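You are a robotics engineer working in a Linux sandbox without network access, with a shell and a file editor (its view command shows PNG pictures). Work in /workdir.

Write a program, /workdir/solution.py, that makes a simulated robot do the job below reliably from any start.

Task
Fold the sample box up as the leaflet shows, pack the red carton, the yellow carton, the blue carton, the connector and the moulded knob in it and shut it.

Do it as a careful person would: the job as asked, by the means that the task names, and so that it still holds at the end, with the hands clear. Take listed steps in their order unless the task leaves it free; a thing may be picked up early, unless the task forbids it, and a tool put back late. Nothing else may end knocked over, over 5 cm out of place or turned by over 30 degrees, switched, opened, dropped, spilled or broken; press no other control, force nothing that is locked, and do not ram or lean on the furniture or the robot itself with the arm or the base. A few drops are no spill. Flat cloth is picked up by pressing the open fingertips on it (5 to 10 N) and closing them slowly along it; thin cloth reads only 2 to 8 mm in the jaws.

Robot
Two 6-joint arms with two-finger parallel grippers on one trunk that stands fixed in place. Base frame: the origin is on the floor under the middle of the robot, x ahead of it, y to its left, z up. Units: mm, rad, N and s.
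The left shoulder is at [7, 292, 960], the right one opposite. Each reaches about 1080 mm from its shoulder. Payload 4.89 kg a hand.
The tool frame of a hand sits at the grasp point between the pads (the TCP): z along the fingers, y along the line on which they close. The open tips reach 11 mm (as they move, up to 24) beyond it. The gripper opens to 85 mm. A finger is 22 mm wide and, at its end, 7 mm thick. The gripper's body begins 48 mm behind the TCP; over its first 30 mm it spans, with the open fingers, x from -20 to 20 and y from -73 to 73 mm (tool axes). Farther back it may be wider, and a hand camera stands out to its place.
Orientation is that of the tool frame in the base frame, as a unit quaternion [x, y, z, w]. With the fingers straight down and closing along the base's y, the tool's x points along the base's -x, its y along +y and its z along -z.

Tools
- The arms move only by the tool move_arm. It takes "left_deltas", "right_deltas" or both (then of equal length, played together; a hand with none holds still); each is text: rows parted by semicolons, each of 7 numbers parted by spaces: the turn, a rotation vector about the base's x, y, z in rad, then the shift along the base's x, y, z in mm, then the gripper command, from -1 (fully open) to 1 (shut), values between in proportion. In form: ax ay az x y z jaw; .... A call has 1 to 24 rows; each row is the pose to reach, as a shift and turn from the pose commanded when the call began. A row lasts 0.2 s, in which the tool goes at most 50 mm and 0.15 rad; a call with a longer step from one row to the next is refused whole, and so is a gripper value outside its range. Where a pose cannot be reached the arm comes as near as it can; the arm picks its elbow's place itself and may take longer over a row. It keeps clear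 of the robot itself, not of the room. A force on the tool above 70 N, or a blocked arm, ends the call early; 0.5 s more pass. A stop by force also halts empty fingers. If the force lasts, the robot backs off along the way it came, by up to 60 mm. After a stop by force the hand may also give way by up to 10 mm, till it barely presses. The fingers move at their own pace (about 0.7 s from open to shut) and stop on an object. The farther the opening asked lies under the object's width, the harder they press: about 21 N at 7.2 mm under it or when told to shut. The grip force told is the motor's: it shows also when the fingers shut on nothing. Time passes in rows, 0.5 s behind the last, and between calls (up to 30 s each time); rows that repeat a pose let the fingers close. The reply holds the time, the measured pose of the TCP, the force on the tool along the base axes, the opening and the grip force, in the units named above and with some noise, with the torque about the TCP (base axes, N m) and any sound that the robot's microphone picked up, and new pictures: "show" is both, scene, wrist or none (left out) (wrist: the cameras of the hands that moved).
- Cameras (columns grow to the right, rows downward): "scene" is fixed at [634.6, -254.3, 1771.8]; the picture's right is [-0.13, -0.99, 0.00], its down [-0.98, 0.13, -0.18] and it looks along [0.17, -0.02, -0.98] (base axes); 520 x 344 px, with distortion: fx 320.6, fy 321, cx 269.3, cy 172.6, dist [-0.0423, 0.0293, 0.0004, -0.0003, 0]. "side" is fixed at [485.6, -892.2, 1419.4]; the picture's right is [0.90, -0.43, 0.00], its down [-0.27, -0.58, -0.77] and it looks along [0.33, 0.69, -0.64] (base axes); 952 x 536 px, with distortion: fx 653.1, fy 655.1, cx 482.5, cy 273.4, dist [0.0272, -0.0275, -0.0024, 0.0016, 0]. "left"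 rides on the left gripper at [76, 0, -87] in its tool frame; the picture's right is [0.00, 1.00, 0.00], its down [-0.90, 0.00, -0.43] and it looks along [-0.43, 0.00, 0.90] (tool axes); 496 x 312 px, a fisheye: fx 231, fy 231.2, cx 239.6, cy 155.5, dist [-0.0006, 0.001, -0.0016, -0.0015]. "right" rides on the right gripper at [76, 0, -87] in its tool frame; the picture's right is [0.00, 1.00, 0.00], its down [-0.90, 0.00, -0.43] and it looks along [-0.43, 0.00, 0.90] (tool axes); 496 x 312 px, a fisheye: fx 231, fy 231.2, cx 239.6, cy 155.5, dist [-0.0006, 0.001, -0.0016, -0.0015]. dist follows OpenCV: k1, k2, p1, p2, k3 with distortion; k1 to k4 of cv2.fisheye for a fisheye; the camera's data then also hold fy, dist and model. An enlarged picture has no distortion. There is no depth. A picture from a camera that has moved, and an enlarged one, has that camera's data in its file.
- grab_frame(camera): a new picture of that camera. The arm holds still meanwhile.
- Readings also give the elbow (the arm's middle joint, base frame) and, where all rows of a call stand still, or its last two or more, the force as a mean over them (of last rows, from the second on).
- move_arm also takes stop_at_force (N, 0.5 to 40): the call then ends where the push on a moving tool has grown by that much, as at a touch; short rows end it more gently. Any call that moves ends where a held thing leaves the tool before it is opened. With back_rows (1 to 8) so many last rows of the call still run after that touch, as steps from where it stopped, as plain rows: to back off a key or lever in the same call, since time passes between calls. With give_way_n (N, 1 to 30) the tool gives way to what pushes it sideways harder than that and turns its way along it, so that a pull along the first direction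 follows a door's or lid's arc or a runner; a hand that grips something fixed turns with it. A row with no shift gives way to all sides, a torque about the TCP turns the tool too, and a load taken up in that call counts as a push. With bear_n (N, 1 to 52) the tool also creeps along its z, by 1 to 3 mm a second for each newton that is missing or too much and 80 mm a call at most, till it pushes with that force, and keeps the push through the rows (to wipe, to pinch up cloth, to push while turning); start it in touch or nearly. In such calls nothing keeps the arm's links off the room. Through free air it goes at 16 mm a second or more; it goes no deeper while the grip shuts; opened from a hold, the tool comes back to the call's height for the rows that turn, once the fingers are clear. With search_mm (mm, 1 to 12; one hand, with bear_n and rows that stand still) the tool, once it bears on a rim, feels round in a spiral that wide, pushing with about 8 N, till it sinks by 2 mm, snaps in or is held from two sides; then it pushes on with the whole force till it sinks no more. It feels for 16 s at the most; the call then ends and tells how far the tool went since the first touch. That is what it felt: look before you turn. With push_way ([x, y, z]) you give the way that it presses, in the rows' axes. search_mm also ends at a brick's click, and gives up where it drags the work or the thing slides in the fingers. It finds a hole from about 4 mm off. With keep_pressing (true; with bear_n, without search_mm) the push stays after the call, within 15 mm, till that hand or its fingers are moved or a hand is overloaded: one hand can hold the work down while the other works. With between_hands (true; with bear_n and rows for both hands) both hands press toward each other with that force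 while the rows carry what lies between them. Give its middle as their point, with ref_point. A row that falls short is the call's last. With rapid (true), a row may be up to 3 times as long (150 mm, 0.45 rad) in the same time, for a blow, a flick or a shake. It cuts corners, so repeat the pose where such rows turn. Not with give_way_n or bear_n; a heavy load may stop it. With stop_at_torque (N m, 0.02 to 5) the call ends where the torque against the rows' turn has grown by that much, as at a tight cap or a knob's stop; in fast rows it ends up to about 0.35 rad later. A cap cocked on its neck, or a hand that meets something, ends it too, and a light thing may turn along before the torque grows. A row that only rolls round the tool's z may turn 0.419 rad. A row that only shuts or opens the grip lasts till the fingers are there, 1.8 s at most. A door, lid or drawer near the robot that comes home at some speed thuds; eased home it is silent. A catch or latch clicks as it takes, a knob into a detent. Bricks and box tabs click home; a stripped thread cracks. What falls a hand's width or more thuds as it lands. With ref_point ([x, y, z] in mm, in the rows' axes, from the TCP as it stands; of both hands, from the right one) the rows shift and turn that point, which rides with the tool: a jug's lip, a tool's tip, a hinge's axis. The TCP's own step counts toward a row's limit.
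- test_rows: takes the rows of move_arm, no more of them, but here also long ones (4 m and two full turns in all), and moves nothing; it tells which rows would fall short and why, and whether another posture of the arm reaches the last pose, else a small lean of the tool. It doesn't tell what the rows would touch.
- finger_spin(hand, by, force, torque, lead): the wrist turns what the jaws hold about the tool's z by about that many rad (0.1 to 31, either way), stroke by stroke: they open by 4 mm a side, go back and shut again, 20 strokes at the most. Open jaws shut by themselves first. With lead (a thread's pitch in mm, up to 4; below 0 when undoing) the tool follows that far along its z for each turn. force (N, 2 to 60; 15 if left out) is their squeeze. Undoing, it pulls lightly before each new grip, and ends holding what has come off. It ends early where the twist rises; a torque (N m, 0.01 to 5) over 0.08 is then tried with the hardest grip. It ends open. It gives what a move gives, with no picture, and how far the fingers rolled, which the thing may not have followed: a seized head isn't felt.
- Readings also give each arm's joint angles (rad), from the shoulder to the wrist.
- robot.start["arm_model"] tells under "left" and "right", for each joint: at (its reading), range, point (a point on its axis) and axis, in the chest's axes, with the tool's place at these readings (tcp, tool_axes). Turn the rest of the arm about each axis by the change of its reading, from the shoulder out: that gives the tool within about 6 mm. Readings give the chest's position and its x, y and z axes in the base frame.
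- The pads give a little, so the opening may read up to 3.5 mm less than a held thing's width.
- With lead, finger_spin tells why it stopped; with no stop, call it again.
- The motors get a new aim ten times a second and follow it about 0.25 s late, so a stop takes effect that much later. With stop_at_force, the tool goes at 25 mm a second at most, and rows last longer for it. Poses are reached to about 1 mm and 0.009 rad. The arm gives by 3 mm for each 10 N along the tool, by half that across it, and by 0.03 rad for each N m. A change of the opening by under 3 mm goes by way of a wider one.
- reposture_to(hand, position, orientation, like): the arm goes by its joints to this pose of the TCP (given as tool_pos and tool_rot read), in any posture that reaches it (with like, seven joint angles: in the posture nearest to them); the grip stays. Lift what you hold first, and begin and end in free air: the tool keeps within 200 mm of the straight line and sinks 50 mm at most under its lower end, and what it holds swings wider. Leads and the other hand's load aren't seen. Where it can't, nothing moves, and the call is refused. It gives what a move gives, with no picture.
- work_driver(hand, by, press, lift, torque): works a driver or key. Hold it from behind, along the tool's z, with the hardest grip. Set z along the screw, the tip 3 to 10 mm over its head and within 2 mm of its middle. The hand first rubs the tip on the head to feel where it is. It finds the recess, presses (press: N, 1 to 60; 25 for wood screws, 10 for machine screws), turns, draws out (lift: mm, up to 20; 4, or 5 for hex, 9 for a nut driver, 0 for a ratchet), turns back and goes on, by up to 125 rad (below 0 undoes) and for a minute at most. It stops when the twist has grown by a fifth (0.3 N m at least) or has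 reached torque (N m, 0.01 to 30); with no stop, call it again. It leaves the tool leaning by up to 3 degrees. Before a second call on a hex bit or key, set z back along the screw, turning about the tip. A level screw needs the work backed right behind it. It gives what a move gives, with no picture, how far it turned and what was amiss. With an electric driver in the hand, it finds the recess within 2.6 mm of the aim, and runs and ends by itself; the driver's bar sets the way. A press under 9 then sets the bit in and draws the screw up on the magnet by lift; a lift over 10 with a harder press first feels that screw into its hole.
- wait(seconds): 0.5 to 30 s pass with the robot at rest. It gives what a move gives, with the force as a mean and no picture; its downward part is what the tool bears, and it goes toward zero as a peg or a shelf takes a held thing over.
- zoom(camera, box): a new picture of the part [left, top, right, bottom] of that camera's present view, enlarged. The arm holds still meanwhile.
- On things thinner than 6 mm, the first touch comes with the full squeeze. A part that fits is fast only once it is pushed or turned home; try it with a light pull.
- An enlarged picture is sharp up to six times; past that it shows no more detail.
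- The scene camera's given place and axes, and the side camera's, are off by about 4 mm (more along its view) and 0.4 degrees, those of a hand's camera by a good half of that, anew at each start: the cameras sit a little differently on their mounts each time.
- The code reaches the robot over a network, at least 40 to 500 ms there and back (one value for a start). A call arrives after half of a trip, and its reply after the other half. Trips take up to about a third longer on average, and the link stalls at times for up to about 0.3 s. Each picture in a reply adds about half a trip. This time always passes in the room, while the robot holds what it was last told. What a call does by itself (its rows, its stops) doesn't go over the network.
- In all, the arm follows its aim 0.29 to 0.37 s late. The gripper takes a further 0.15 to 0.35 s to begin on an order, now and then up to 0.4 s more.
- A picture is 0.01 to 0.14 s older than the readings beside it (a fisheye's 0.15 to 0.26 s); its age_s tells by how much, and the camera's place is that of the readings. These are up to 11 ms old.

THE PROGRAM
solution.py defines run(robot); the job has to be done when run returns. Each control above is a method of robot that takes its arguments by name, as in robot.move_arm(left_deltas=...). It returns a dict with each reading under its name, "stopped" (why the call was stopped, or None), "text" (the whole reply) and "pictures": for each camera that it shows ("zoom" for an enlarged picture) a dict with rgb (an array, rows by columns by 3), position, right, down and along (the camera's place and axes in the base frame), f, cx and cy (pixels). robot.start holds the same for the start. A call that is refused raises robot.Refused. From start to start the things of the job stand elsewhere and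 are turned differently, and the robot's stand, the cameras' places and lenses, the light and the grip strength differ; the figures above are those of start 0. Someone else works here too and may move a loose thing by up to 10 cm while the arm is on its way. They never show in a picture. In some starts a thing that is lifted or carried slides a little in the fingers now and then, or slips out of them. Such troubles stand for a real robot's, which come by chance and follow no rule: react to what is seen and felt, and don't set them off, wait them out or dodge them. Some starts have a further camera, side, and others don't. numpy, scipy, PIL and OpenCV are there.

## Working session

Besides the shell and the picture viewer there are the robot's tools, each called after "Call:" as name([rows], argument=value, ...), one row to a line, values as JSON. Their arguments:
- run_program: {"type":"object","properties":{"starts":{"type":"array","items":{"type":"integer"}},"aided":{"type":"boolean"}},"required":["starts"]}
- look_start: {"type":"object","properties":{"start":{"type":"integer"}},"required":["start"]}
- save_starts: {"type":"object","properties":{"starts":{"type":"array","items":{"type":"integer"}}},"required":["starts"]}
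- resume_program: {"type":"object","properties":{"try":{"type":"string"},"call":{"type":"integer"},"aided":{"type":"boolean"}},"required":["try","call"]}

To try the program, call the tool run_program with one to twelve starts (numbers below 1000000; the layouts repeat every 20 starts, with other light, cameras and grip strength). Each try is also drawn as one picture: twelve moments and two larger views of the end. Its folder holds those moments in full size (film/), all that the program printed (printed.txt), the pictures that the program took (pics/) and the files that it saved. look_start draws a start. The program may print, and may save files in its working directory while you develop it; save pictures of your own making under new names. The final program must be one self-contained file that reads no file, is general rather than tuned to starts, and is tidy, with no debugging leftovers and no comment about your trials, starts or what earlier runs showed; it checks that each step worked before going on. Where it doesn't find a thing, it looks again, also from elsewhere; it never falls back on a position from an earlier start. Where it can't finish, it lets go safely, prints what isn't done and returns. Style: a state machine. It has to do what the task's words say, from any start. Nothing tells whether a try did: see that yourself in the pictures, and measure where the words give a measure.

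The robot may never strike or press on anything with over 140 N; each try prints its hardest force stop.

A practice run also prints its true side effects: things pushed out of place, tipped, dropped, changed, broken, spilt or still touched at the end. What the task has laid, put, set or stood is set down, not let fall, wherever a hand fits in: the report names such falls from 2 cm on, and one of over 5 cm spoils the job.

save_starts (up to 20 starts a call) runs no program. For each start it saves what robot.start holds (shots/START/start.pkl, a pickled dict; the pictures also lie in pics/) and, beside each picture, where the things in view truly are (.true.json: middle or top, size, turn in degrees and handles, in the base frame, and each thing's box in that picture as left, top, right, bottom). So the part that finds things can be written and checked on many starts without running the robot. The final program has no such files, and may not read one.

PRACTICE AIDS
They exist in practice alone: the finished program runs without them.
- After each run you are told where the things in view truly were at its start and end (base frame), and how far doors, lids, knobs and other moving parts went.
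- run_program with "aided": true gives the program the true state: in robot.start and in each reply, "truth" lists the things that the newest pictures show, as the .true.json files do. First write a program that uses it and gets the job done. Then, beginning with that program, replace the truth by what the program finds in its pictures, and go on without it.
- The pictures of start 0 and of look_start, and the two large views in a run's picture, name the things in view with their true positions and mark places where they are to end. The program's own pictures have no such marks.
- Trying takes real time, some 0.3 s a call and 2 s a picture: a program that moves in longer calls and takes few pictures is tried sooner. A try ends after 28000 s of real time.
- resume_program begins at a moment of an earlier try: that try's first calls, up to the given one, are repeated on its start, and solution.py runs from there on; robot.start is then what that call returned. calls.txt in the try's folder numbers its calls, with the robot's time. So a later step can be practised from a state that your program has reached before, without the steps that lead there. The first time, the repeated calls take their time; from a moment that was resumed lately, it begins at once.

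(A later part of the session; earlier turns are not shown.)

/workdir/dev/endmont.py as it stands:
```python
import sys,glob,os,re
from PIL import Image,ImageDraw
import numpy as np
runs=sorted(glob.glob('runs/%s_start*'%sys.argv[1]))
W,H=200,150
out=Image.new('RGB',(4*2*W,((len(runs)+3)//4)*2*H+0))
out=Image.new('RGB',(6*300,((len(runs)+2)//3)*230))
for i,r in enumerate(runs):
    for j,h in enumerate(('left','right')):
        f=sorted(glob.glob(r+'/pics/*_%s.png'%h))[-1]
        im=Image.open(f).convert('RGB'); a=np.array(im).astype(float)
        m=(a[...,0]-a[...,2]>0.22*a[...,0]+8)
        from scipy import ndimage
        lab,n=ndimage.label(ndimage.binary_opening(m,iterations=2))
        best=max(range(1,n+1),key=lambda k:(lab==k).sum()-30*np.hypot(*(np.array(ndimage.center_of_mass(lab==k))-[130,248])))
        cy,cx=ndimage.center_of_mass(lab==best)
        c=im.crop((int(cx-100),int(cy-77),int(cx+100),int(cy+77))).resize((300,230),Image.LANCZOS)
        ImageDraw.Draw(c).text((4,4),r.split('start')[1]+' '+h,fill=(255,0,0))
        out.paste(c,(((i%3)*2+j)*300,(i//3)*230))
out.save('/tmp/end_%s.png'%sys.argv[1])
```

Call:
run_program(starts=[501,504,505,506,507,510,511,517,522,532,533,539])

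```text
start 501: the program ran to its end; ended at 688 s after 230 calls; force stops 0; side effects: none; picture: runs/057_start501/film.png
truly, at the start (base frame, mm): sample box middle [752.0, -161.0, 741.0], turned -74.0 degrees; red carton middle [791.0, -348.0, 748.0], turned -130.0 degrees; sample box inside top [754.0, -160.0, 743.0], turned -74.0 degrees; yellow carton middle [705.0, -369.0, 748.0], turned -92.0 degrees; blue carton middle [871.0, -476.0, 748.0], turned -33.0 degrees; connector middle [639.0, 0.0, 748.0], turned -76.0 degrees; moulded knob middle [836.0, 57.0, 748.0], turned 107.0 degrees; sample box left front ear middle [639.0, -82.0, 741.0], turned to -0.0 degrees (shut 90.0, open 0.0); sample box left side middle [722.0, -58.0, 741.0], turned to 0.0 degrees (shut 90.0, open 0.0); sample box right front ear middle [699.0, -287.0, 741.0], turned to -0.0 degrees (shut 90.0, open 0.0); sample box left back ear middle [803.0, -35.0, 741.0], turned to 0.0 degrees (shut 90.0, open 0.0); sample box front wall middle [671.0, -184.0, 741.0], turned to -0.0 degrees (shut 90.0, open 0.0); sample box wall top middle [648.0, -191.0, 741.0], turned to -0.0 degrees (shut 90.0, open 0.0); sample box inner wall middle [625.0, -197.0, 741.0], turned to 0.0 degrees (shut 90.0, open 0.0); sample box right side middle [782.0, -264.0, 741.0], turned to 0.0 degrees (shut 90.0, open 0.0); sample box left lid wing middle [885.0, -21.0, 741.0], turned to 0.0 degrees (shut 90.0, open 0.0)
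truly, at the end (base frame, mm): sample box middle [757.0, -169.0, 741.0], turned 90.0 degrees; red carton middle [738.0, -120.0, 751.0], turned -91.0 degrees; sample box inside top [756.0, -169.0, 743.0], turned 90.0 degrees; yellow carton middle [737.0, -168.0, 751.0], turned -91.0 degrees; blue carton middle [737.0, -219.0, 751.0], turned 89.0 degrees; connector middle [782.0, -141.0, 751.0], turned -90.0 degrees; moulded knob middle [782.0, -208.0, 751.0], turned 77.0 degrees; sample box left back ear middle [696.0, -232.0, 762.0], turned to 89.3 degrees (shut 90.0, open 0.0); sample box left lid wing middle [752.0, -250.0, 767.0], turned to 90.6 degrees (shut 90.0, open 0.0); sample box left side middle [757.0, -255.0, 762.0], turned to 89.5 degrees (shut 90.0, open 0.0); sample box back wall middle [692.0, -168.0, 762.0], turned to 86.9 degrees (shut 90.0, open 0.0)
truly, parts that move: sample box left front ear turns from 90 (shut) to 0 (open) degrees: -0 at the start, -3.4 to 139.9 on the way, 89.5 at the end; sample box left side turns from 90 (shut) to 0 (open) degrees: 0 at the start, -0.1 to 136 on the way, 89.5 at the end; sample box right front ear turns from 90 (shut) to 0 (open) degrees: -0 at the start, -9.8 to 137.3 on the way, 89.5 at the end; sample box left back ear turns from 90 (shut) to 0 (open) degrees: 0 at the start, -3.3 to 157.4 on the way, 89.3 at the end; sample box front wall turns from 90 (shut) to 0 (open) degrees: -0 at the start, -0.1 to 91.7 on the way, 89.3 at the end; sample box wall top turns from 90 (shut) to 0 (open) degrees: -0 at the start, -0 to 89.6 on the way, 89.4 at the end; sample box inner wall turns from 90 (shut) to 0 (open) degrees: 0 at the start, 0 to 122.5 on the way, 91.2 at the end; sample box right side turns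 from 90 (shut) to 0 (open) degrees: 0 at the start, -0.1 to 139.4 on the way, 89.5 at the end
The box is folded, packed and shut.

start 504: the program ran to its end; ended at 689 s after 236 calls; force stops 0; side effects: none; picture: runs/057_start504/film.png
truly, at the start (base frame, mm): sample box middle [773.0, -259.0, 741.0], turned -107.0 degrees; red carton middle [696.0, -574.0, 748.0], turned -166.0 degrees; sample box inside top [774.0, -260.0, 743.0], turned -107.0 degrees; yellow carton middle [949.0, -558.0, 748.0], turned 15.0 degrees; blue carton middle [837.0, -490.0, 748.0], turned 67.0 degrees; connector middle [886.0, -8.0, 748.0], turned -174.0 degrees; moulded knob middle [679.0, -46.0, 748.0], turned 88.0 degrees; sample box right front ear middle [658.0, -335.0, 741.0], turned to -0.0 degrees (shut 90.0, open 0.0); sample box left front ear middle [722.0, -131.0, 741.0], turned to -0.0 degrees (shut 90.0, open 0.0); sample box right side middle [740.0, -362.0, 741.0], turned to 0.0 degrees (shut 90.0, open 0.0); black thumb nut middle [812.0, 214.0, 754.0], turned 180.0 degrees; spacer sleeve middle [863.0, 164.0, 756.0], turned -90.0 degrees; sample box left side middle [805.0, -157.0, 741.0], turned to 0.0 degrees (shut 90.0, open 0.0); sample box inner wall middle [646.0, -220.0, 741.0], turned to 0.0 degrees (shut 90.0, open 0.0); spacer sleeve middle [863.0, 218.0, 756.0], turned -90.0 degrees; sample box wall top middle [669.0, -227.0, 741.0], turned to -0.0 degrees (shut 90.0, open 0.0)
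truly, at the end (base frame, mm): sample box middle [760.0, -169.0, 741.0], turned 89.0 degrees; red carton middle [741.0, -119.0, 751.0], turned -91.0 degrees; sample box inside top [758.0, -168.0, 743.0], turned 89.0 degrees; yellow carton middle [742.0, -169.0, 751.0], turned 89.0 degrees; blue carton middle [739.0, -218.0, 751.0], turned 89.0 degrees; connector middle [785.0, -141.0, 751.0], turned -90.0 degrees; moulded knob middle [781.0, -209.0, 751.0], turned 58.0 degrees; sample box left back ear middle [697.0, -230.0, 762.0], turned to 89.3 degrees (shut 90.0, open 0.0); sample box left lid wing middle [753.0, -251.0, 766.0], turned to 88.8 degrees (shut 90.0, open 0.0); sample box left side middle [758.0, -255.0, 762.0], turned to 89.5 degrees (shut 90.0, open 0.0); sample box back wall middle [695.0, -167.0, 762.0], turned to 87.0 degrees (shut 90.0, open 0.0)
truly, parts that move: sample box right front ear turns from 90 (shut) to 0 (open) degrees: -0 at the start, -8.6 to 136.8 on the way, 89.5 at the end; sample box left front ear turns from 90 (shut) to 0 (open) degrees: -0 at the start, -4.3 to 140 on the way, 89.5 at the end; sample box right side turns from 90 (shut) to 0 (open) degrees: 0 at the start, -0.1 to 138.4 on the way, 89.5 at the end; sample box left side turns from 90 (shut) to 0 (open) degrees: 0 at the start, -0.2 to 136.4 on the way, 89.5 at the end; sample box inner wall turns from 90 (shut) to 0 (open) degrees: 0 at the start, 0 to 123.5 on the way, 91.3 at the end; sample box wall top turns from 90 (shut) to 0 (open) degrees: -0 at the start, -0 to 89.6 on the way, 89.3 at the end; sample box front wall turns from 90 (shut) to 0 (open) degrees: -0 at the start, -0 to 91.8 on the way, 89.3 at the end; sample box right back ear turns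 from 90 (shut) to 0 (open) degrees: 0 at the start, -8.6 to 157.9 on the way, 89.3 at the end
The box is folded, packed and shut.

start 505: the program ran to its end; ended at 694 s after 239 calls; force stops 0; side effects: none; picture: runs/057_start505/film.png
truly, at the start (base frame, mm): sample box middle [744.0, -167.0, 741.0], turned -65.0 degrees; red carton middle [838.0, -485.0, 748.0], turned 11.0 degrees; sample box inside top [746.0, -166.0, 743.0], turned -65.0 degrees; yellow carton middle [968.0, -483.0, 748.0], turned -162.0 degrees; blue carton middle [689.0, -434.0, 748.0], turned -20.0 degrees; connector middle [722.0, 81.0, 748.0], turned 4.0 degrees; moulded knob middle [682.0, 30.0, 748.0], turned -99.0 degrees; sample box left front ear middle [621.0, -106.0, 741.0], turned to -0.0 degrees (shut 90.0, open 0.0); sample box left side middle [700.0, -69.0, 741.0], turned to 0.0 degrees (shut 90.0, open 0.0); sample box right front ear middle [710.0, -300.0, 741.0], turned to -0.0 degrees (shut 90.0, open 0.0); sample box left back ear middle [776.0, -35.0, 741.0], turned to 0.0 degrees (shut 90.0, open 0.0); sample box inner wall middle [624.0, -222.0, 741.0], turned to 0.0 degrees (shut 90.0, open 0.0); sample box wall top middle [646.0, -212.0, 741.0], turned to -0.0 degrees (shut 90.0, open 0.0); sample box front wall middle [667.0, -202.0, 741.0], turned to -0.0 degrees (shut 90.0, open 0.0); sample box right side middle [789.0, -264.0, 741.0], turned to 0.0 degrees (shut 90.0, open 0.0); sample box left lid wing middle [855.0, -9.0, 741.0], turned to 0.0 degrees (shut 90.0, open 0.0)
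truly, at the end (base frame, mm): sample box middle [757.0, -171.0, 741.0], turned 90.0 degrees; red carton middle [740.0, -123.0, 751.0], turned 89.0 degrees; sample box inside top [755.0, -171.0, 743.0], turned 90.0 degrees; yellow carton middle [738.0, -170.0, 751.0], turned -91.0 degrees; blue carton middle [738.0, -221.0, 751.0], turned 89.0 degrees; connector middle [781.0, -143.0, 751.0], turned 90.0 degrees; moulded knob middle [780.0, -211.0, 751.0], turned -129.0 degrees; sample box left back ear middle [696.0, -234.0, 762.0], turned to 90.5 degrees (shut 90.0, open 0.0); sample box left lid wing middle [751.0, -252.0, 765.0], turned to 93.2 degrees (shut 90.0, open 0.0); sample box left side middle [756.0, -258.0, 762.0], turned to 89.5 degrees (shut 90.0, open 0.0)
truly, parts that move: sample box left front ear turns from 90 (shut) to 0 (open) degrees: -0 at the start, -3.4 to 143.8 on the way, 89.5 at the end; sample box left side turns from 90 (shut) to 0 (open) degrees: 0 at the start, 0 to 136.4 on the way, 89.5 at the end; sample box right front ear turns from 90 (shut) to 0 (open) degrees: -0 at the start, -8.8 to 139.1 on the way, 89.5 at the end; sample box left back ear turns from 90 (shut) to 0 (open) degrees: 0 at the start, -4.2 to 160.9 on the way, 90.5 at the end; sample box inner wall turns from 90 (shut) to 0 (open) degrees: 0 at the start, 0 to 123.5 on the way, 91.9 at the end; sample box wall top turns from 90 (shut) to 0 (open) degrees: -0 at the start, -0 to 89.7 on the way, 88.7 at the end; sample box front wall turns from 90 (shut) to 0 (open) degrees: -0 at the start, -0.6 to 91.8 on the way, 89.4 at the end; sample box right side turns from 90 (shut) to 0 (open) degrees: 0 at the start, -0.1 to 138.5 on the way, 89.5 at the end
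Trouble in packing the things: stopped in row 8 (right hand): the held thing left the tool; the commanded pose is now the measured one
The box is folded, packed and shut.

start 506: the program ran to its end; ended at 644 s after 231 calls; force stops 0; side effects: none; picture: runs/057_start506/film.png
truly, at the start (base frame, mm): sample box middle [764.0, -194.0, 741.0], turned -113.0 degrees; red carton middle [712.0, -459.0, 748.0], turned 6.0 degrees; sample box inside top [766.0, -195.0, 743.0], turned -113.0 degrees; yellow carton middle [814.0, -401.0, 748.0], turned -164.0 degrees; blue carton middle [951.0, -470.0, 748.0], turned -27.0 degrees; connector middle [730.0, 29.0, 748.0], turned 31.0 degrees; moulded knob middle [851.0, 14.0, 748.0], turned -86.0 degrees; sample box right front ear middle [643.0, -259.0, 741.0], turned to -0.0 degrees (shut 90.0, open 0.0); sample box right side middle [722.0, -293.0, 741.0], turned to 0.0 degrees (shut 90.0, open 0.0); sample box left front ear middle [727.0, -62.0, 741.0], turned to -0.0 degrees (shut 90.0, open 0.0); sample box inner wall middle [642.0, -142.0, 741.0], turned to 0.0 degrees (shut 90.0, open 0.0); sample box wall top middle [664.0, -152.0, 741.0], turned to -0.0 degrees (shut 90.0, open 0.0); sample box right back ear middle [799.0, -326.0, 741.0], turned to 0.0 degrees (shut 90.0, open 0.0); sample box front wall middle [686.0, -161.0, 741.0], turned to -0.0 degrees (shut 90.0, open 0.0); black thumb nut middle [812.0, 314.0, 754.0], turned -180.0 degrees
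truly, at the end (base frame, mm): sample box middle [761.0, -172.0, 741.0], turned 90.0 degrees; red carton middle [743.0, -126.0, 751.0], turned 90.0 degrees; sample box inside top [760.0, -172.0, 743.0], turned 90.0 degrees; yellow carton middle [743.0, -177.0, 751.0], turned -90.0 degrees; blue carton middle [743.0, -225.0, 751.0], turned 90.0 degrees; connector middle [786.0, -147.0, 751.0], turned 91.0 degrees; moulded knob middle [784.0, -212.0, 751.0], turned -116.0 degrees; sample box left back ear middle [700.0, -236.0, 762.0], turned to 89.4 degrees (shut 90.0, open 0.0); sample box left lid wing middle [756.0, -255.0, 765.0], turned to 87.3 degrees (shut 90.0, open 0.0); sample box left side middle [761.0, -259.0, 762.0], turned to 89.5 degrees (shut 90.0, open 0.0); sample box back wall middle [696.0, -172.0, 762.0], turned to 87.3 degrees (shut 90.0, open 0.0)
truly, parts that move: sample box right front ear turns from 90 (shut) to 0 (open) degrees: -0 at the start, -11.9 to 138.1 on the way, 89.5 at the end; sample box right side turns from 90 (shut) to 0 (open) degrees: 0 at the start, 0 to 140 on the way, 89.5 at the end; sample box left front ear turns from 90 (shut) to 0 (open) degrees: -0 at the start, -10.8 to 138.5 on the way, 89.5 at the end; sample box inner wall turns from 90 (shut) to 0 (open) degrees: 0 at the start, 0 to 109.7 on the way, 88.9 at the end; sample box wall top turns from 90 (shut) to 0 (open) degrees: -0 at the start, -0 to 92.3 on the way, 91.1 at the end; sample box right back ear turns from 90 (shut) to 0 (open) degrees: 0 at the start, -11.8 to 153.7 on the way, 89.3 at the end; sample box front wall turns from 90 (shut) to 0 (open) degrees: -0 at the start, -1.5 to 91 on the way, 89.3 at the end; sample box back wall turns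 from 90 (shut) to 0 (open) degrees: -0 at the start, -0.2 to 90.6 on the way, 87.3 at the end
The box is folded, packed and shut.

start 507: the program ran to its end; ended at 713 s after 238 calls; force stops 0; side effects: none; picture: runs/057_start507/film.png
truly, at the start (base frame, mm): sample box middle [756.0, -293.0, 741.0], turned -61.0 degrees; red carton middle [835.0, -491.0, 748.0], turned -43.0 degrees; sample box inside top [758.0, -292.0, 743.0], turned -61.0 degrees; yellow carton middle [653.0, -489.0, 748.0], turned -42.0 degrees; blue carton middle [896.0, -422.0, 748.0], turned 158.0 degrees; connector middle [829.0, 10.0, 748.0], turned 12.0 degrees; moulded knob middle [869.0, -42.0, 748.0], turned 153.0 degrees; sample box inner wall middle [641.0, -357.0, 741.0], turned to 0.0 degrees (shut 90.0, open 0.0); sample box wall top middle [661.0, -345.0, 741.0], turned to -0.0 degrees (shut 90.0, open 0.0); sample box front wall middle [682.0, -334.0, 741.0], turned to -0.0 degrees (shut 90.0, open 0.0); sample box left front ear middle [629.0, -241.0, 741.0], turned to -0.0 degrees (shut 90.0, open 0.0); sample box left side middle [705.0, -199.0, 741.0], turned to 0.0 degrees (shut 90.0, open 0.0); sample box right front ear middle [733.0, -428.0, 741.0], turned to -0.0 degrees (shut 90.0, open 0.0); sample box left back ear middle [778.0, -158.0, 741.0], turned to 0.0 degrees (shut 90.0, open 0.0); sample box left lid wing middle [855.0, -127.0, 741.0], turned to 0.0 degrees (shut 90.0, open 0.0); sample box right side middle [808.0, -386.0, 741.0], turned to 0.0 degrees (shut 90.0, open 0.0)
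truly, at the end (base frame, mm): sample box middle [762.0, -173.0, 741.0], turned 89.0 degrees; red carton middle [742.0, -125.0, 751.0], turned 89.0 degrees; sample box inside top [760.0, -173.0, 743.0], turned 89.0 degrees; yellow carton middle [743.0, -175.0, 751.0], turned 90.0 degrees; blue carton middle [742.0, -226.0, 751.0], turned -90.0 degrees; connector middle [787.0, -148.0, 751.0], turned 89.0 degrees; moulded knob middle [787.0, -214.0, 751.0], turned 122.0 degrees; sample box left back ear middle [700.0, -236.0, 762.0], turned to 89.3 degrees (shut 90.0, open 0.0); sample box left lid wing middle [756.0, -255.0, 765.0], turned to 90.6 degrees (shut 90.0, open 0.0); sample box left side middle [761.0, -260.0, 762.0], turned to 89.6 degrees (shut 90.0, open 0.0); sample box back wall middle [697.0, -173.0, 762.0], turned to 87.1 degrees (shut 90.0, open 0.0)
truly, parts that move: sample box inner wall turns from 90 (shut) to 0 (open) degrees: 0 at the start, 0 to 109.7 on the way, 89.4 at the end; sample box wall top turns from 90 (shut) to 0 (open) degrees: -0 at the start, -0 to 91.2 on the way, 91.2 at the end; sample box front wall turns from 90 (shut) to 0 (open) degrees: -0 at the start, -0.1 to 90.9 on the way, 89.3 at the end; sample box left front ear turns from 90 (shut) to 0 (open) degrees: -0 at the start, -6.8 to 142.2 on the way, 89.5 at the end; sample box left side turns from 90 (shut) to 0 (open) degrees: 0 at the start, -0.2 to 137.5 on the way, 89.6 at the end; sample box right front ear turns from 90 (shut) to 0 (open) degrees: -0 at the start, -12.6 to 139.5 on the way, 89.5 at the end; sample box left back ear turns from 90 (shut) to 0 (open) degrees: 0 at the start, -6.8 to 159.8 on the way, 89.3 at the end; sample box left lid wing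 turns from 90 (shut) to 0 (open) degrees: 0 at the start, 0 to 156.3 on the way, 90.6 at the end
The box is folded, packed and shut.

start 510: the program ran to its end; ended at 710 s after 243 calls; force stops 0; side effects: none; picture: runs/057_start510/film.png
truly, at the start (base frame, mm): sample box middle [816.0, -286.0, 741.0], turned -72.0 degrees; red carton middle [767.0, -501.0, 748.0], turned -78.0 degrees; sample box inside top [818.0, -285.0, 743.0], turned -72.0 degrees; yellow carton middle [926.0, -453.0, 748.0], turned -95.0 degrees; blue carton middle [1040.0, -446.0, 748.0], turned 142.0 degrees; connector middle [771.0, -110.0, 748.0], turned 84.0 degrees; moulded knob middle [901.0, 16.0, 748.0], turned -141.0 degrees; sample box inner wall middle [691.0, -327.0, 741.0], turned to 0.0 degrees (shut 90.0, open 0.0); sample box wall top middle [713.0, -319.0, 741.0], turned to -0.0 degrees (shut 90.0, open 0.0); sample box right front ear middle [767.0, -414.0, 741.0], turned to -0.0 degrees (shut 90.0, open 0.0); sample box front wall middle [736.0, -312.0, 741.0], turned to -0.0 degrees (shut 90.0, open 0.0); sample box left front ear middle [701.0, -211.0, 741.0], turned to -0.0 degrees (shut 90.0, open 0.0); sample box left side middle [783.0, -184.0, 741.0], turned to 0.0 degrees (shut 90.0, open 0.0); sample box right side middle [849.0, -388.0, 741.0], turned to 0.0 degrees (shut 90.0, open 0.0); black thumb nut middle [862.0, 264.0, 754.0], turned 180.0 degrees; spacer sleeve middle [913.0, 214.0, 756.0], turned -90.0 degrees
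truly, at the end (base frame, mm): sample box middle [758.0, -169.0, 741.0], turned 89.0 degrees; red carton middle [739.0, -118.0, 751.0], turned 89.0 degrees; sample box inside top [757.0, -169.0, 743.0], turned 89.0 degrees; yellow carton middle [738.0, -170.0, 751.0], turned -91.0 degrees; blue carton middle [740.0, -220.0, 751.0], turned -90.0 degrees; connector middle [784.0, -141.0, 751.0], turned 90.0 degrees; moulded knob middle [781.0, -209.0, 751.0], turned -171.0 degrees; sample box left back ear middle [696.0, -231.0, 762.0], turned to 89.3 degrees (shut 90.0, open 0.0); sample box left lid wing middle [752.0, -250.0, 766.0], turned to 90.0 degrees (shut 90.0, open 0.0); sample box left side middle [757.0, -255.0, 762.0], turned to 89.6 degrees (shut 90.0, open 0.0); sample box back wall middle [693.0, -167.0, 762.0], turned to 86.9 degrees (shut 90.0, open 0.0); sample box lid middle [751.0, -168.0, 782.0], turned to 93.9 degrees (shut 90.0, open 0.0)
truly, parts that move: sample box inner wall turns from 90 (shut) to 0 (open) degrees: 0 at the start, 0 to 109.4 on the way, 89.6 at the end; sample box wall top turns from 90 (shut) to 0 (open) degrees: -0 at the start, -0 to 91 on the way, 91 at the end; sample box right front ear turns from 90 (shut) to 0 (open) degrees: -0 at the start, -11.2 to 141.6 on the way, 89.5 at the end; sample box front wall turns from 90 (shut) to 0 (open) degrees: -0 at the start, -0.7 to 90.9 on the way, 89.3 at the end; sample box left front ear turns from 90 (shut) to 0 (open) degrees: -0 at the start, -6.3 to 139.6 on the way, 89.5 at the end; sample box left side turns from 90 (shut) to 0 (open) degrees: 0 at the start, -0.3 to 137.3 on the way, 89.6 at the end; sample box right side turns from 90 (shut) to 0 (open) degrees: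 0 at the start, 0 to 139.7 on the way, 89.6 at the end; sample box back wall turns from 90 (shut) to 0 (open) degrees: -0 at the start, -0.2 to 90.7 on the way, 86.9 at the end
The box is folded, packed and shut.

start 511: the program ran to its end; ended at 639 s after 237 calls; force stops 1, the hardest at 70 N; side effects: none; picture: runs/057_start511/film.png
truly, at the start (base frame, mm): sample box middle [746.0, -198.0, 741.0], turned -105.0 degrees; red carton middle [849.0, -391.0, 748.0], turned -39.0 degrees; sample box inside top [748.0, -198.0, 743.0], turned -105.0 degrees; yellow carton middle [920.0, -407.0, 748.0], turned -94.0 degrees; blue carton middle [687.0, -492.0, 748.0], turned -179.0 degrees; connector middle [754.0, 22.0, 748.0], turned 46.0 degrees; moulded knob middle [666.0, 25.0, 748.0], turned 123.0 degrees; sample box left front ear middle [690.0, -73.0, 741.0], turned to -0.0 degrees (shut 90.0, open 0.0); sample box right front ear middle [636.0, -280.0, 741.0], turned to -0.0 degrees (shut 90.0, open 0.0); sample box right side middle [719.0, -302.0, 741.0], turned to 0.0 degrees (shut 90.0, open 0.0); sample box inner wall middle [619.0, -165.0, 741.0], turned to 0.0 degrees (shut 90.0, open 0.0); sample box wall top middle [641.0, -171.0, 741.0], turned to -0.0 degrees (shut 90.0, open 0.0); sample box left side middle [774.0, -94.0, 741.0], turned to 0.0 degrees (shut 90.0, open 0.0); sample box front wall middle [664.0, -177.0, 741.0], turned to -0.0 degrees (shut 90.0, open 0.0); sample box right back ear middle [801.0, -323.0, 741.0], turned to 0.0 degrees (shut 90.0, open 0.0); black thumb nut middle [812.0, 314.0, 754.0], turned -180.0 degrees
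truly, at the end (base frame, mm): sample box middle [761.0, -169.0, 741.0], turned 90.0 degrees; red carton middle [743.0, -119.0, 751.0], turned 90.0 degrees; sample box inside top [760.0, -169.0, 743.0], turned 90.0 degrees; yellow carton middle [744.0, -169.0, 751.0], turned -89.0 degrees; connector middle [785.0, -143.0, 751.0], turned 91.0 degrees; moulded knob middle [785.0, -208.0, 751.0], turned 93.0 degrees; sample box left back ear middle [701.0, -233.0, 762.0], turned to 89.3 degrees (shut 90.0, open 0.0); sample box left lid wing middle [757.0, -251.0, 766.0], turned to 91.2 degrees (shut 90.0, open 0.0)
truly, parts that move: sample box left front ear turns from 90 (shut) to 0 (open) degrees: -0 at the start, -1 to 141.7 on the way, 89.5 at the end; sample box right front ear turns from 90 (shut) to 0 (open) degrees: -0 at the start, -8.1 to 139 on the way, 89.5 at the end; sample box right side turns from 90 (shut) to 0 (open) degrees: 0 at the start, 0 to 138.2 on the way, 89.5 at the end; sample box inner wall turns from 90 (shut) to 0 (open) degrees: 0 at the start, 0 to 122.6 on the way, 91 at the end; sample box wall top turns from 90 (shut) to 0 (open) degrees: -0 at the start, -0 to 89.6 on the way, 89.6 at the end; sample box left side turns from 90 (shut) to 0 (open) degrees: 0 at the start, -0.2 to 134.7 on the way, 89.5 at the end; sample box front wall turns from 90 (shut) to 0 (open) degrees: -0 at the start, -0.1 to 91.6 on the way, 89.3 at the end; sample box right back ear turns from 90 (shut) to 0 (open) degrees: 0 at the start, -8 to 160.8 on the way, 89.3 at the end
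Trouble in raising the back wall: stopped in row 5 (left hand): the force on the tool passed its limit at 70 N (the readings are from after the stop); the commanded pose is now the measured one
The box is folded, packed and shut.

start 517: the program ran to its end; ended at 672 s after 230 calls; force stops 0; side effects: none; picture: runs/057_start517/film.png
truly, at the start (base frame, mm): sample box middle [779.0, -194.0, 741.0], turned -98.0 degrees; red carton middle [966.0, -482.0, 748.0], turned 134.0 degrees; sample box inside top [781.0, -195.0, 743.0], turned -98.0 degrees; yellow carton middle [852.0, -368.0, 748.0], turned 16.0 degrees; blue carton middle [634.0, -397.0, 748.0], turned -112.0 degrees; connector middle [927.0, -49.0, 748.0], turned 100.0 degrees; moulded knob middle [857.0, -13.0, 748.0], turned -24.0 degrees; sample box left front ear middle [708.0, -76.0, 741.0], turned to -0.0 degrees (shut 90.0, open 0.0); sample box left side middle [794.0, -88.0, 741.0], turned to 0.0 degrees (shut 90.0, open 0.0); sample box inner wall middle [648.0, -176.0, 741.0], turned to 0.0 degrees (shut 90.0, open 0.0); sample box wall top middle [672.0, -179.0, 741.0], turned to -0.0 degrees (shut 90.0, open 0.0); sample box front wall middle [695.0, -183.0, 741.0], turned to -0.0 degrees (shut 90.0, open 0.0); spacer sleeve middle [863.0, 264.0, 756.0], turned -90.0 degrees; black thumb nut middle [812.0, 314.0, 754.0], turned -180.0 degrees; sample box left back ear middle [877.0, -100.0, 741.0], turned to 0.0 degrees (shut 90.0, open 0.0); spacer sleeve middle [863.0, 318.0, 756.0], turned -90.0 degrees
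truly, at the end (base frame, mm): sample box middle [761.0, -168.0, 741.0], turned 89.0 degrees; red carton middle [741.0, -118.0, 751.0], turned -92.0 degrees; sample box inside top [759.0, -167.0, 743.0], turned 89.0 degrees; yellow carton middle [739.0, -170.0, 751.0], turned 89.0 degrees; blue carton middle [739.0, -219.0, 751.0], turned -90.0 degrees; connector middle [783.0, -142.0, 751.0], turned 90.0 degrees; moulded knob middle [784.0, -207.0, 751.0], turned -54.0 degrees; sample box left back ear middle [699.0, -230.0, 762.0], turned to 89.3 degrees (shut 90.0, open 0.0)
truly, parts that move: sample box left front ear turns from 90 (shut) to 0 (open) degrees: -0 at the start, -6.2 to 141.7 on the way, 89.5 at the end; sample box left side turns from 90 (shut) to 0 (open) degrees: 0 at the start, -0.2 to 137.3 on the way, 89.7 at the end; sample box inner wall turns from 90 (shut) to 0 (open) degrees: 0 at the start, 0 to 123.1 on the way, 90.9 at the end; sample box wall top turns from 90 (shut) to 0 (open) degrees: -0 at the start, -0 to 90.2 on the way, 89.7 at the end; sample box front wall turns from 90 (shut) to 0 (open) degrees: -0 at the start, -0.5 to 91.7 on the way, 89.3 at the end; sample box left back ear turns from 90 (shut) to 0 (open) degrees: 0 at the start, -6.2 to 160.3 on the way, 89.3 at the end; sample box right front ear turns from 90 (shut) to 0 (open) degrees: -0 at the start, -9 to 137.6 on the way, 89.5 at the end; sample box back wall turns from 90 (shut) to 0 (open) degrees: -0 at the start, -0.2 to 90.7 on the way, 87.2 at the end
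The box is folded, packed and shut.

start 522: the program ran to its end; ended at 665 s after 239 calls; force stops 0; side effects: none; picture: runs/057_start522/film.png
truly, at the start (base frame, mm): sample box middle [653.0, 363.0, 741.0], turned -25.0 degrees; red carton middle [876.0, 150.0, 748.0], turned -112.0 degrees; sample box inside top [654.0, 365.0, 743.0], turned -25.0 degrees; yellow carton middle [916.0, 305.0, 748.0], turned -161.0 degrees; blue carton middle [834.0, 339.0, 748.0], turned 31.0 degrees; connector middle [505.0, 520.0, 748.0], turned -82.0 degrees; moulded knob middle [565.0, 614.0, 748.0], turned 91.0 degrees; sample box left side middle [556.0, 409.0, 741.0], turned to 0.0 degrees (shut 90.0, open 0.0); sample box left back ear middle [592.0, 485.0, 741.0], turned to 0.0 degrees (shut 90.0, open 0.0); sample box inner wall middle [598.0, 244.0, 741.0], turned to -0.0 degrees (shut 90.0, open 0.0); sample box left front ear middle [520.0, 330.0, 741.0], turned to -0.0 degrees (shut 90.0, open 0.0); sample box wall top middle [608.0, 265.0, 741.0], turned to -0.0 degrees (shut 90.0, open 0.0); sample box left lid wing middle [636.0, 556.0, 741.0], turned to 0.0 degrees (shut 90.0, open 0.0); sample box front wall middle [618.0, 287.0, 741.0], turned to -0.0 degrees (shut 90.0, open 0.0); spacer sleeve middle [423.0, 797.0, 756.0], turned -45.0 degrees; black thumb nut middle [352.0, 797.0, 754.0], turned -135.0 degrees
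truly, at the end (base frame, mm): sample box middle [646.0, 330.0, 741.0], turned 101.0 degrees; red carton middle [637.0, 281.0, 751.0], turned 100.0 degrees; sample box inside top [644.0, 330.0, 743.0], turned 101.0 degrees; yellow carton middle [628.0, 328.0, 751.0], turned 100.0 degrees; blue carton middle [619.0, 375.0, 751.0], turned -80.0 degrees; connector middle [675.0, 306.0, 751.0], turned 100.0 degrees; moulded knob middle [665.0, 373.0, 751.0], turned 70.0 degrees; sample box right back ear middle [574.0, 381.0, 762.0], turned to 89.3 degrees (shut 90.0, open 0.0); sample box right lid wing middle [626.0, 410.0, 766.0], turned to 90.6 degrees (shut 90.0, open 0.0); sample box right side middle [629.0, 416.0, 762.0], turned to 89.6 degrees (shut 90.0, open 0.0); sample box back wall middle [582.0, 318.0, 762.0], turned to 87.0 degrees (shut 90.0, open 0.0); sample box lid middle [639.0, 329.0, 781.0], turned to 94.3 degrees (shut 90.0, open 0.0); spacer sleeve middle [423.0, 797.0, 756.0], turned -45.0 degrees; black thumb nut middle [352.0, 797.0, 754.0], turned -135.0 degrees; sample box right front ear middle [694.0, 402.0, 762.0], turned to 89.5 degrees (shut 90.0, open 0.0)
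truly, parts that move: sample box left side turns from 90 (shut) to 0 (open) degrees: 0 at the start, 0 to 139.4 on the way, 89.5 at the end; sample box left back ear turns from 90 (shut) to 0 (open) degrees: 0 at the start, -10.9 to 161.8 on the way, 89.9 at the end; sample box inner wall turns from 90 (shut) to 0 (open) degrees: -0 at the start, -0 to 124.3 on the way, 90.2 at the end; sample box left front ear turns from 90 (shut) to 0 (open) degrees: -0 at the start, -11 to 137.1 on the way, 89.5 at the end; sample box wall top turns from 90 (shut) to 0 (open) degrees: -0 at the start, -0 to 90.4 on the way, 90.4 at the end; sample box left lid wing turns from 90 (shut) to 0 (open) degrees: 0 at the start, 0 to 156.3 on the way, 90.1 at the end; sample box front wall turns from 90 (shut) to 0 (open) degrees: -0 at the start, -0.6 to 91.2 on the way, 89.3 at the end; sample box back wall turns from 90 (shut) to 0 (open) degrees: -0 at the start, -0.2 to 90.7 on the way, 87 at the end
The box is folded, packed and shut.

start 532: the program ran to its end; ended at 705 s after 229 calls; force stops 0; side effects: none; picture: runs/057_start532/film.png
truly, at the start (base frame, mm): sample box middle [787.0, -258.0, 741.0], turned -101.0 degrees; red carton middle [832.0, -524.0, 748.0], turned -10.0 degrees; sample box inside top [789.0, -258.0, 743.0], turned -101.0 degrees; yellow carton middle [920.0, -451.0, 748.0], turned -162.0 degrees; blue carton middle [738.0, -463.0, 748.0], turned 61.0 degrees; connector middle [775.0, 19.0, 748.0], turned 135.0 degrees; moulded knob middle [896.0, -25.0, 748.0], turned -145.0 degrees; sample box left front ear middle [723.0, -136.0, 741.0], turned to -0.0 degrees (shut 90.0, open 0.0); sample box right front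 ear middle [682.0, -346.0, 741.0], turned to -0.0 degrees (shut 90.0, open 0.0); sample box inner wall middle [658.0, -233.0, 741.0], turned to 0.0 degrees (shut 90.0, open 0.0); sample box wall top middle [681.0, -237.0, 741.0], turned to -0.0 degrees (shut 90.0, open 0.0); sample box front wall middle [704.0, -242.0, 741.0], turned to -0.0 degrees (shut 90.0, open 0.0); sample box left side middle [808.0, -153.0, 741.0], turned to 0.0 degrees (shut 90.0, open 0.0); sample box right side middle [767.0, -363.0, 741.0], turned to 0.0 degrees (shut 90.0, open 0.0); black thumb nut middle [812.0, 264.0, 754.0], turned -180.0 degrees
truly, at the end (base frame, mm): sample box middle [756.0, -173.0, 741.0], turned 90.0 degrees; red carton middle [736.0, -124.0, 751.0], turned 90.0 degrees; sample box inside top [755.0, -173.0, 743.0], turned 90.0 degrees; yellow carton middle [735.0, -172.0, 751.0], turned -91.0 degrees; blue carton middle [738.0, -223.0, 751.0], turned 89.0 degrees; connector middle [781.0, -143.0, 751.0], turned -89.0 degrees; moulded knob middle [780.0, -211.0, 751.0], turned -175.0 degrees; sample box left back ear middle [695.0, -235.0, 762.0], turned to 89.3 degrees (shut 90.0, open 0.0)
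truly, parts that move: sample box left front ear turns from 90 (shut) to 0 (open) degrees: -0 at the start, -7.7 to 141.7 on the way, 89.5 at the end; sample box right front ear turns from 90 (shut) to 0 (open) degrees: -0 at the start, -13 to 137.8 on the way, 89.5 at the end; sample box inner wall turns from 90 (shut) to 0 (open) degrees: 0 at the start, 0 to 109.5 on the way, 89.2 at the end; sample box wall top turns from 90 (shut) to 0 (open) degrees: -0 at the start, -0 to 91.4 on the way, 91.4 at the end; sample box front wall turns from 90 (shut) to 0 (open) degrees: -0 at the start, -1.7 to 90.9 on the way, 89.3 at the end; sample box left side turns from 90 (shut) to 0 (open) degrees: 0 at the start, -0.2 to 138 on the way, 89.5 at the end; sample box right side turns from 90 (shut) to 0 (open) degrees: 0 at the start, -0.1 to 140.5 on the way, 89.5 at the end; sample box back wall turns from 90 (shut) to 0 (open) degrees: -0 at the start, -0.2 to 90.7 on the way, 87 at the end
The box is folded, packed and shut.

start 533: the program ran to its end; ended at 648 s after 237 calls; force stops 0; side effects: none; picture: runs/057_start533/film.png
truly, at the start (base frame, mm): sample box middle [741.0, -267.0, 741.0], turned -83.0 degrees; red carton middle [785.0, -448.0, 748.0], turned -39.0 degrees; sample box inside top [743.0, -267.0, 743.0], turned -83.0 degrees; yellow carton middle [858.0, -424.0, 748.0], turned 36.0 degrees; blue carton middle [965.0, -403.0, 748.0], turned -79.0 degrees; connector middle [730.0, -20.0, 748.0], turned 37.0 degrees; moulded knob middle [801.0, 35.0, 748.0], turned 103.0 degrees; sample box left front ear middle [642.0, -172.0, 741.0], turned to -0.0 degrees (shut 90.0, open 0.0); sample box left side middle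 [728.0, -161.0, 741.0], turned to 0.0 degrees (shut 90.0, open 0.0); sample box inner wall middle [610.0, -284.0, 741.0], turned to -0.0 degrees (shut 90.0, open 0.0); sample box wall top middle [634.0, -281.0, 741.0], turned to -0.0 degrees (shut 90.0, open 0.0); sample box right front ear middle [669.0, -384.0, 741.0], turned to -0.0 degrees (shut 90.0, open 0.0); sample box front wall middle [657.0, -278.0, 741.0], turned to -0.0 degrees (shut 90.0, open 0.0); sample box left back ear middle [811.0, -151.0, 741.0], turned to 0.0 degrees (shut 90.0, open 0.0); sample box right side middle [755.0, -374.0, 741.0], turned to 0.0 degrees (shut 90.0, open 0.0); sample box left lid wing middle [895.0, -150.0, 741.0], turned to 0.0 degrees (shut 90.0, open 0.0)
truly, at the end (base frame, mm): sample box middle [758.0, -171.0, 741.0], turned 90.0 degrees; red carton middle [737.0, -122.0, 751.0], turned 90.0 degrees; sample box inside top [756.0, -171.0, 743.0], turned 90.0 degrees; yellow carton middle [737.0, -170.0, 751.0], turned 90.0 degrees; blue carton middle [737.0, -221.0, 751.0], turned 90.0 degrees; connector middle [780.0, -142.0, 751.0], turned 90.0 degrees; moulded knob middle [780.0, -212.0, 751.0], turned 74.0 degrees; sample box left back ear middle [697.0, -234.0, 762.0], turned to 89.4 degrees (shut 90.0, open 0.0); sample box back wall middle [693.0, -171.0, 762.0], turned to 87.1 degrees (shut 90.0, open 0.0); sample box left lid wing middle [752.0, -253.0, 764.0], turned to 89.9 degrees (shut 90.0, open 0.0); sample box left side middle [758.0, -257.0, 762.0], turned to 89.7 degrees (shut 90.0, open 0.0); sample box lid middle [751.0, -171.0, 780.0], turned to 95.7 degrees (shut 90.0, open 0.0)
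truly, parts that move: sample box left front ear turns from 90 (shut) to 0 (open) degrees: -0 at the start, -9.6 to 140.5 on the way, 89.5 at the end; sample box left side turns from 90 (shut) to 0 (open) degrees: 0 at the start, -0.2 to 138.9 on the way, 89.7 at the end; sample box inner wall turns from 90 (shut) to 0 (open) degrees: -0 at the start, -0 to 122.2 on the way, 91 at the end; sample box wall top turns from 90 (shut) to 0 (open) degrees: -0 at the start, -0 to 89.6 on the way, 89.6 at the end; sample box right front ear turns from 90 (shut) to 0 (open) degrees: -0 at the start, -9.2 to 137.3 on the way, 89.5 at the end; sample box front wall turns from 90 (shut) to 0 (open) degrees: -0 at the start, -0 to 91.7 on the way, 89.4 at the end; sample box left back ear turns from 90 (shut) to 0 (open) degrees: 0 at the start, -9.6 to 159.4 on the way, 89.4 at the end; sample box right side turns from 90 (shut) to 0 (open) degrees: 0 at the start, -0.1 to 138.9 on the way, 89.7 at the end
Trouble in packing the things: a finger has met something at the red carton
The box is folded, packed and shut.

start 539: the program ran to its end; ended at 676 s after 228 calls; force stops 0; side effects: none; picture: runs/057_start539/film.png
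truly, at the start (base frame, mm): sample box middle [759.0, -222.0, 741.0], turned -117.0 degrees; red carton middle [872.0, -517.0, 748.0], turned 37.0 degrees; sample box inside top [761.0, -223.0, 743.0], turned -117.0 degrees; yellow carton middle [784.0, -484.0, 748.0], turned -94.0 degrees; blue carton middle [972.0, -501.0, 748.0], turned -1.0 degrees; connector middle [912.0, -39.0, 748.0], turned -151.0 degrees; moulded knob middle [832.0, -60.0, 748.0], turned -173.0 degrees; sample box left front ear middle [731.0, -87.0, 741.0], turned to -0.0 degrees (shut 90.0, open 0.0); sample box inner wall middle [642.0, -162.0, 741.0], turned to 0.0 degrees (shut 90.0, open 0.0); black thumb nut middle [812.0, 264.0, 754.0], turned -180.0 degrees; sample box wall top middle [663.0, -173.0, 741.0], turned to -0.0 degrees (shut 90.0, open 0.0); spacer sleeve middle [863.0, 214.0, 756.0], turned -90.0 degrees; sample box left side middle [808.0, -126.0, 741.0], turned to 0.0 degrees (shut 90.0, open 0.0); sample box front wall middle [684.0, -184.0, 741.0], turned to -0.0 degrees (shut 90.0, open 0.0); spacer sleeve middle [863.0, 268.0, 756.0], turned -90.0 degrees; short brush strip middle [920.0, 240.0, 779.0], turned -90.0 degrees
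truly, at the end (base frame, mm): sample box middle [756.0, -170.0, 741.0], turned 90.0 degrees; red carton middle [735.0, -122.0, 751.0], turned 91.0 degrees; sample box inside top [755.0, -170.0, 743.0], turned 90.0 degrees; yellow carton middle [737.0, -170.0, 751.0], turned 90.0 degrees; blue carton middle [737.0, -221.0, 751.0], turned 90.0 degrees; connector middle [779.0, -144.0, 751.0], turned -90.0 degrees; moulded knob middle [778.0, -211.0, 751.0], turned 157.0 degrees
truly, parts that move: sample box left front ear turns from 90 (shut) to 0 (open) degrees: -0 at the start, -1.4 to 136.6 on the way, 89.5 at the end; sample box inner wall turns from 90 (shut) to 0 (open) degrees: 0 at the start, 0 to 122.3 on the way, 90.7 at the end; sample box wall top turns from 90 (shut) to 0 (open) degrees: -0 at the start, -0 to 93.6 on the way, 89.9 at the end; sample box left side turns from 90 (shut) to 0 (open) degrees: 0 at the start, -0.2 to 134.9 on the way, 89.5 at the end; sample box front wall turns from 90 (shut) to 0 (open) degrees: -0 at the start, -0.1 to 91.5 on the way, 89.3 at the end; sample box right front ear turns from 90 (shut) to 0 (open) degrees: -0 at the start, -5.7 to 138.3 on the way, 89.5 at the end; sample box right side turns from 90 (shut) to 0 (open) degrees: 0 at the start, 0 to 137.3 on the way, 89.7 at the end; sample box back wall turns from 90 (shut) to 0 (open) degrees: -0 at the start, -0.2 to 90.6 on the way, 89.3 at the end
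The box is folded, packed and shut.
```

View /workdir/runs/057_start511/film.png

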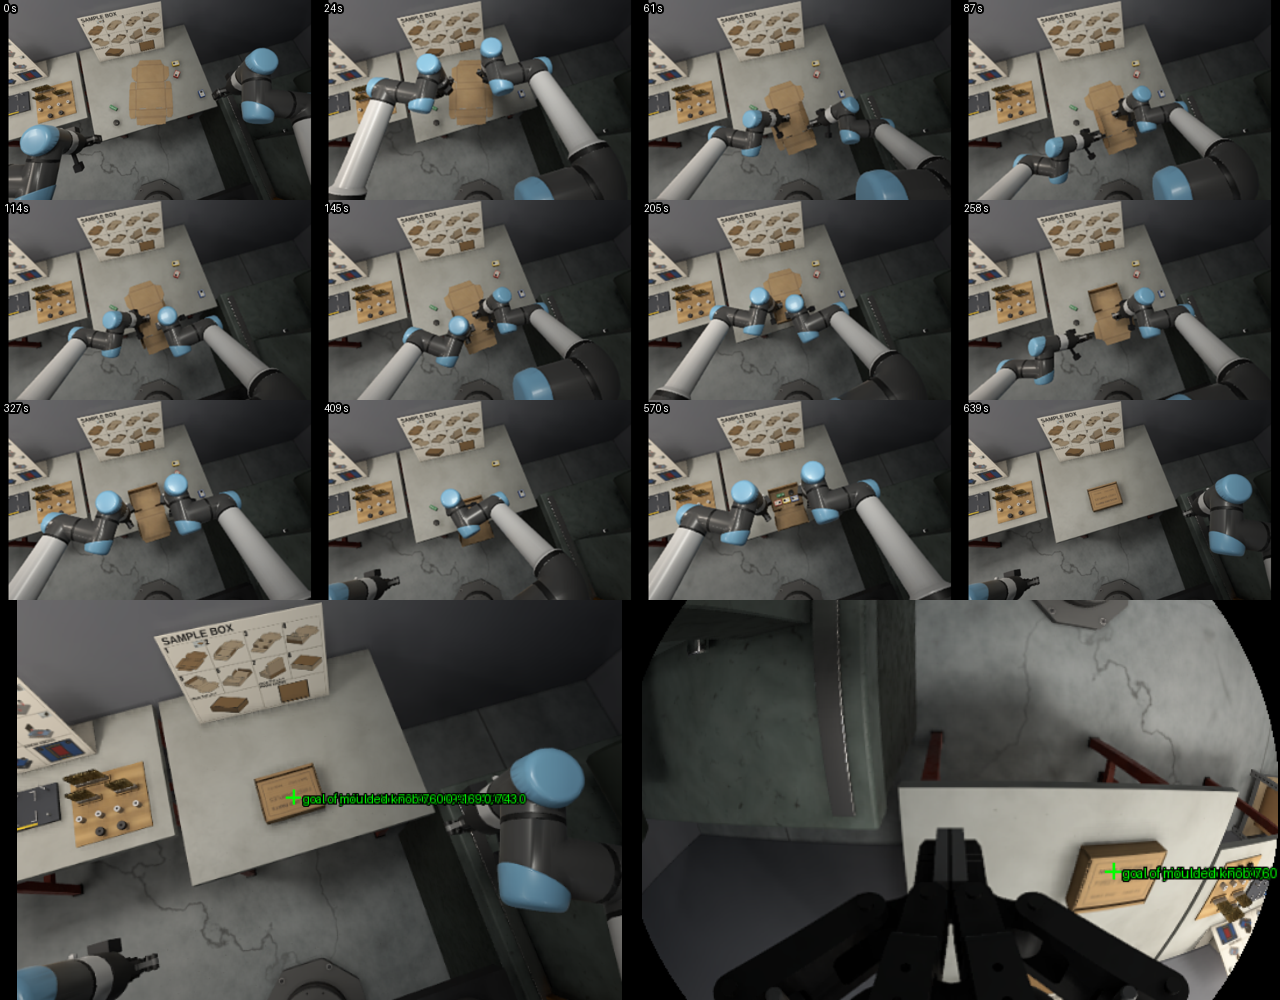

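```bash
cd /workdir; python3 dev/endmont.py 057; ls runs/057_start511/pics | grep png | tr '\n' ' '; echo; sed -n 120,150p runs/057_start511/calls.txt | tr '\n' ';'
```

```text
000_left.png 000_right.png 000_scene.png 000_side.png 002_scene.png 009_left.png 009_right.png 011_left.png 011_right.png 012_left.png 012_right.png 016_scene.png 017_left.png 017_right.png 024_left.png 024_right.png 025_left.png 025_right.png 035_left.png 035_right.png 037_left.png 037_right.png 047_left.png 047_right.png 049_left.png 049_right.png 063_left.png 063_right.png 064_left.png 064_right.png 078_left.png 078_right.png 079_left.png 079_right.png 085_left.png 085_right.png 086_left.png 086_right.png 110_left.png 110_right.png 111_left.png 111_right.png 120_left.png 120_right.png 121_left.png 121_right.png 130_left.png 130_right.png 131_left.png 131_right.png 139_left.png 139_right.png 140_left.png 140_right.png 148_left.png 148_right.png 150_left.png 150_right.png 155_left.png 155_right.png 156_left.png 156_right.png 164_left.png 164_right.png 165_left.png 165_right.png 174_left.png 174_right.png 177_right.png 178_right.png 188_left.png 188_right.png 190_right.png 191_right.png 192_right.png 202_left.png 202_right.png 204_right.png 206_right.png 207_right.png 216_left.png 216_right.png 219_right.png 220_right.png 221_right.png 231_left.png 231_right.png 233_right.png 234_right.png 235_right.png 245_left.png 245_right.png 247_right.png 248_left.png 248_right.png 249_left.png 249_right.png 254_left.png 254_right.png 256_left.png 256_right.png 275_left.png 275_right.png 276_left.png 276_right.png 281_left.png 281_right.png 
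120 338.3 s move_arm;121 341.8 s move_arm;122 346.1 s move_arm;123 347.4 s move_arm;124 349.2 s move_arm;125 351.1 s move_arm;126 352.8 s move_arm;127 354.0 s move_arm;128 355.7 s move_arm;129 359.6 s move_arm;130 365.8 s move_arm;131 367.0 s move_arm;132 368.9 s move_arm;133 371.4 s move_arm;134 374.8 s move_arm;135 378.4 s wait;136 379.9 s move_arm;137 381.7 s move_arm;138 386.4 s move_arm;139 392.1 s move_arm;140 395.4 s move_arm;141 398.7 s move_arm;142 400.3 s move_arm;143 402.0 s move_arm;144 403.6 s move_arm;145 409.1 s move_arm;146 410.4 s move_arm;147 412.6 s move_arm;148 414.4 s move_arm;149 415.9 s move_arm;150 419.4 s move_arm;
```

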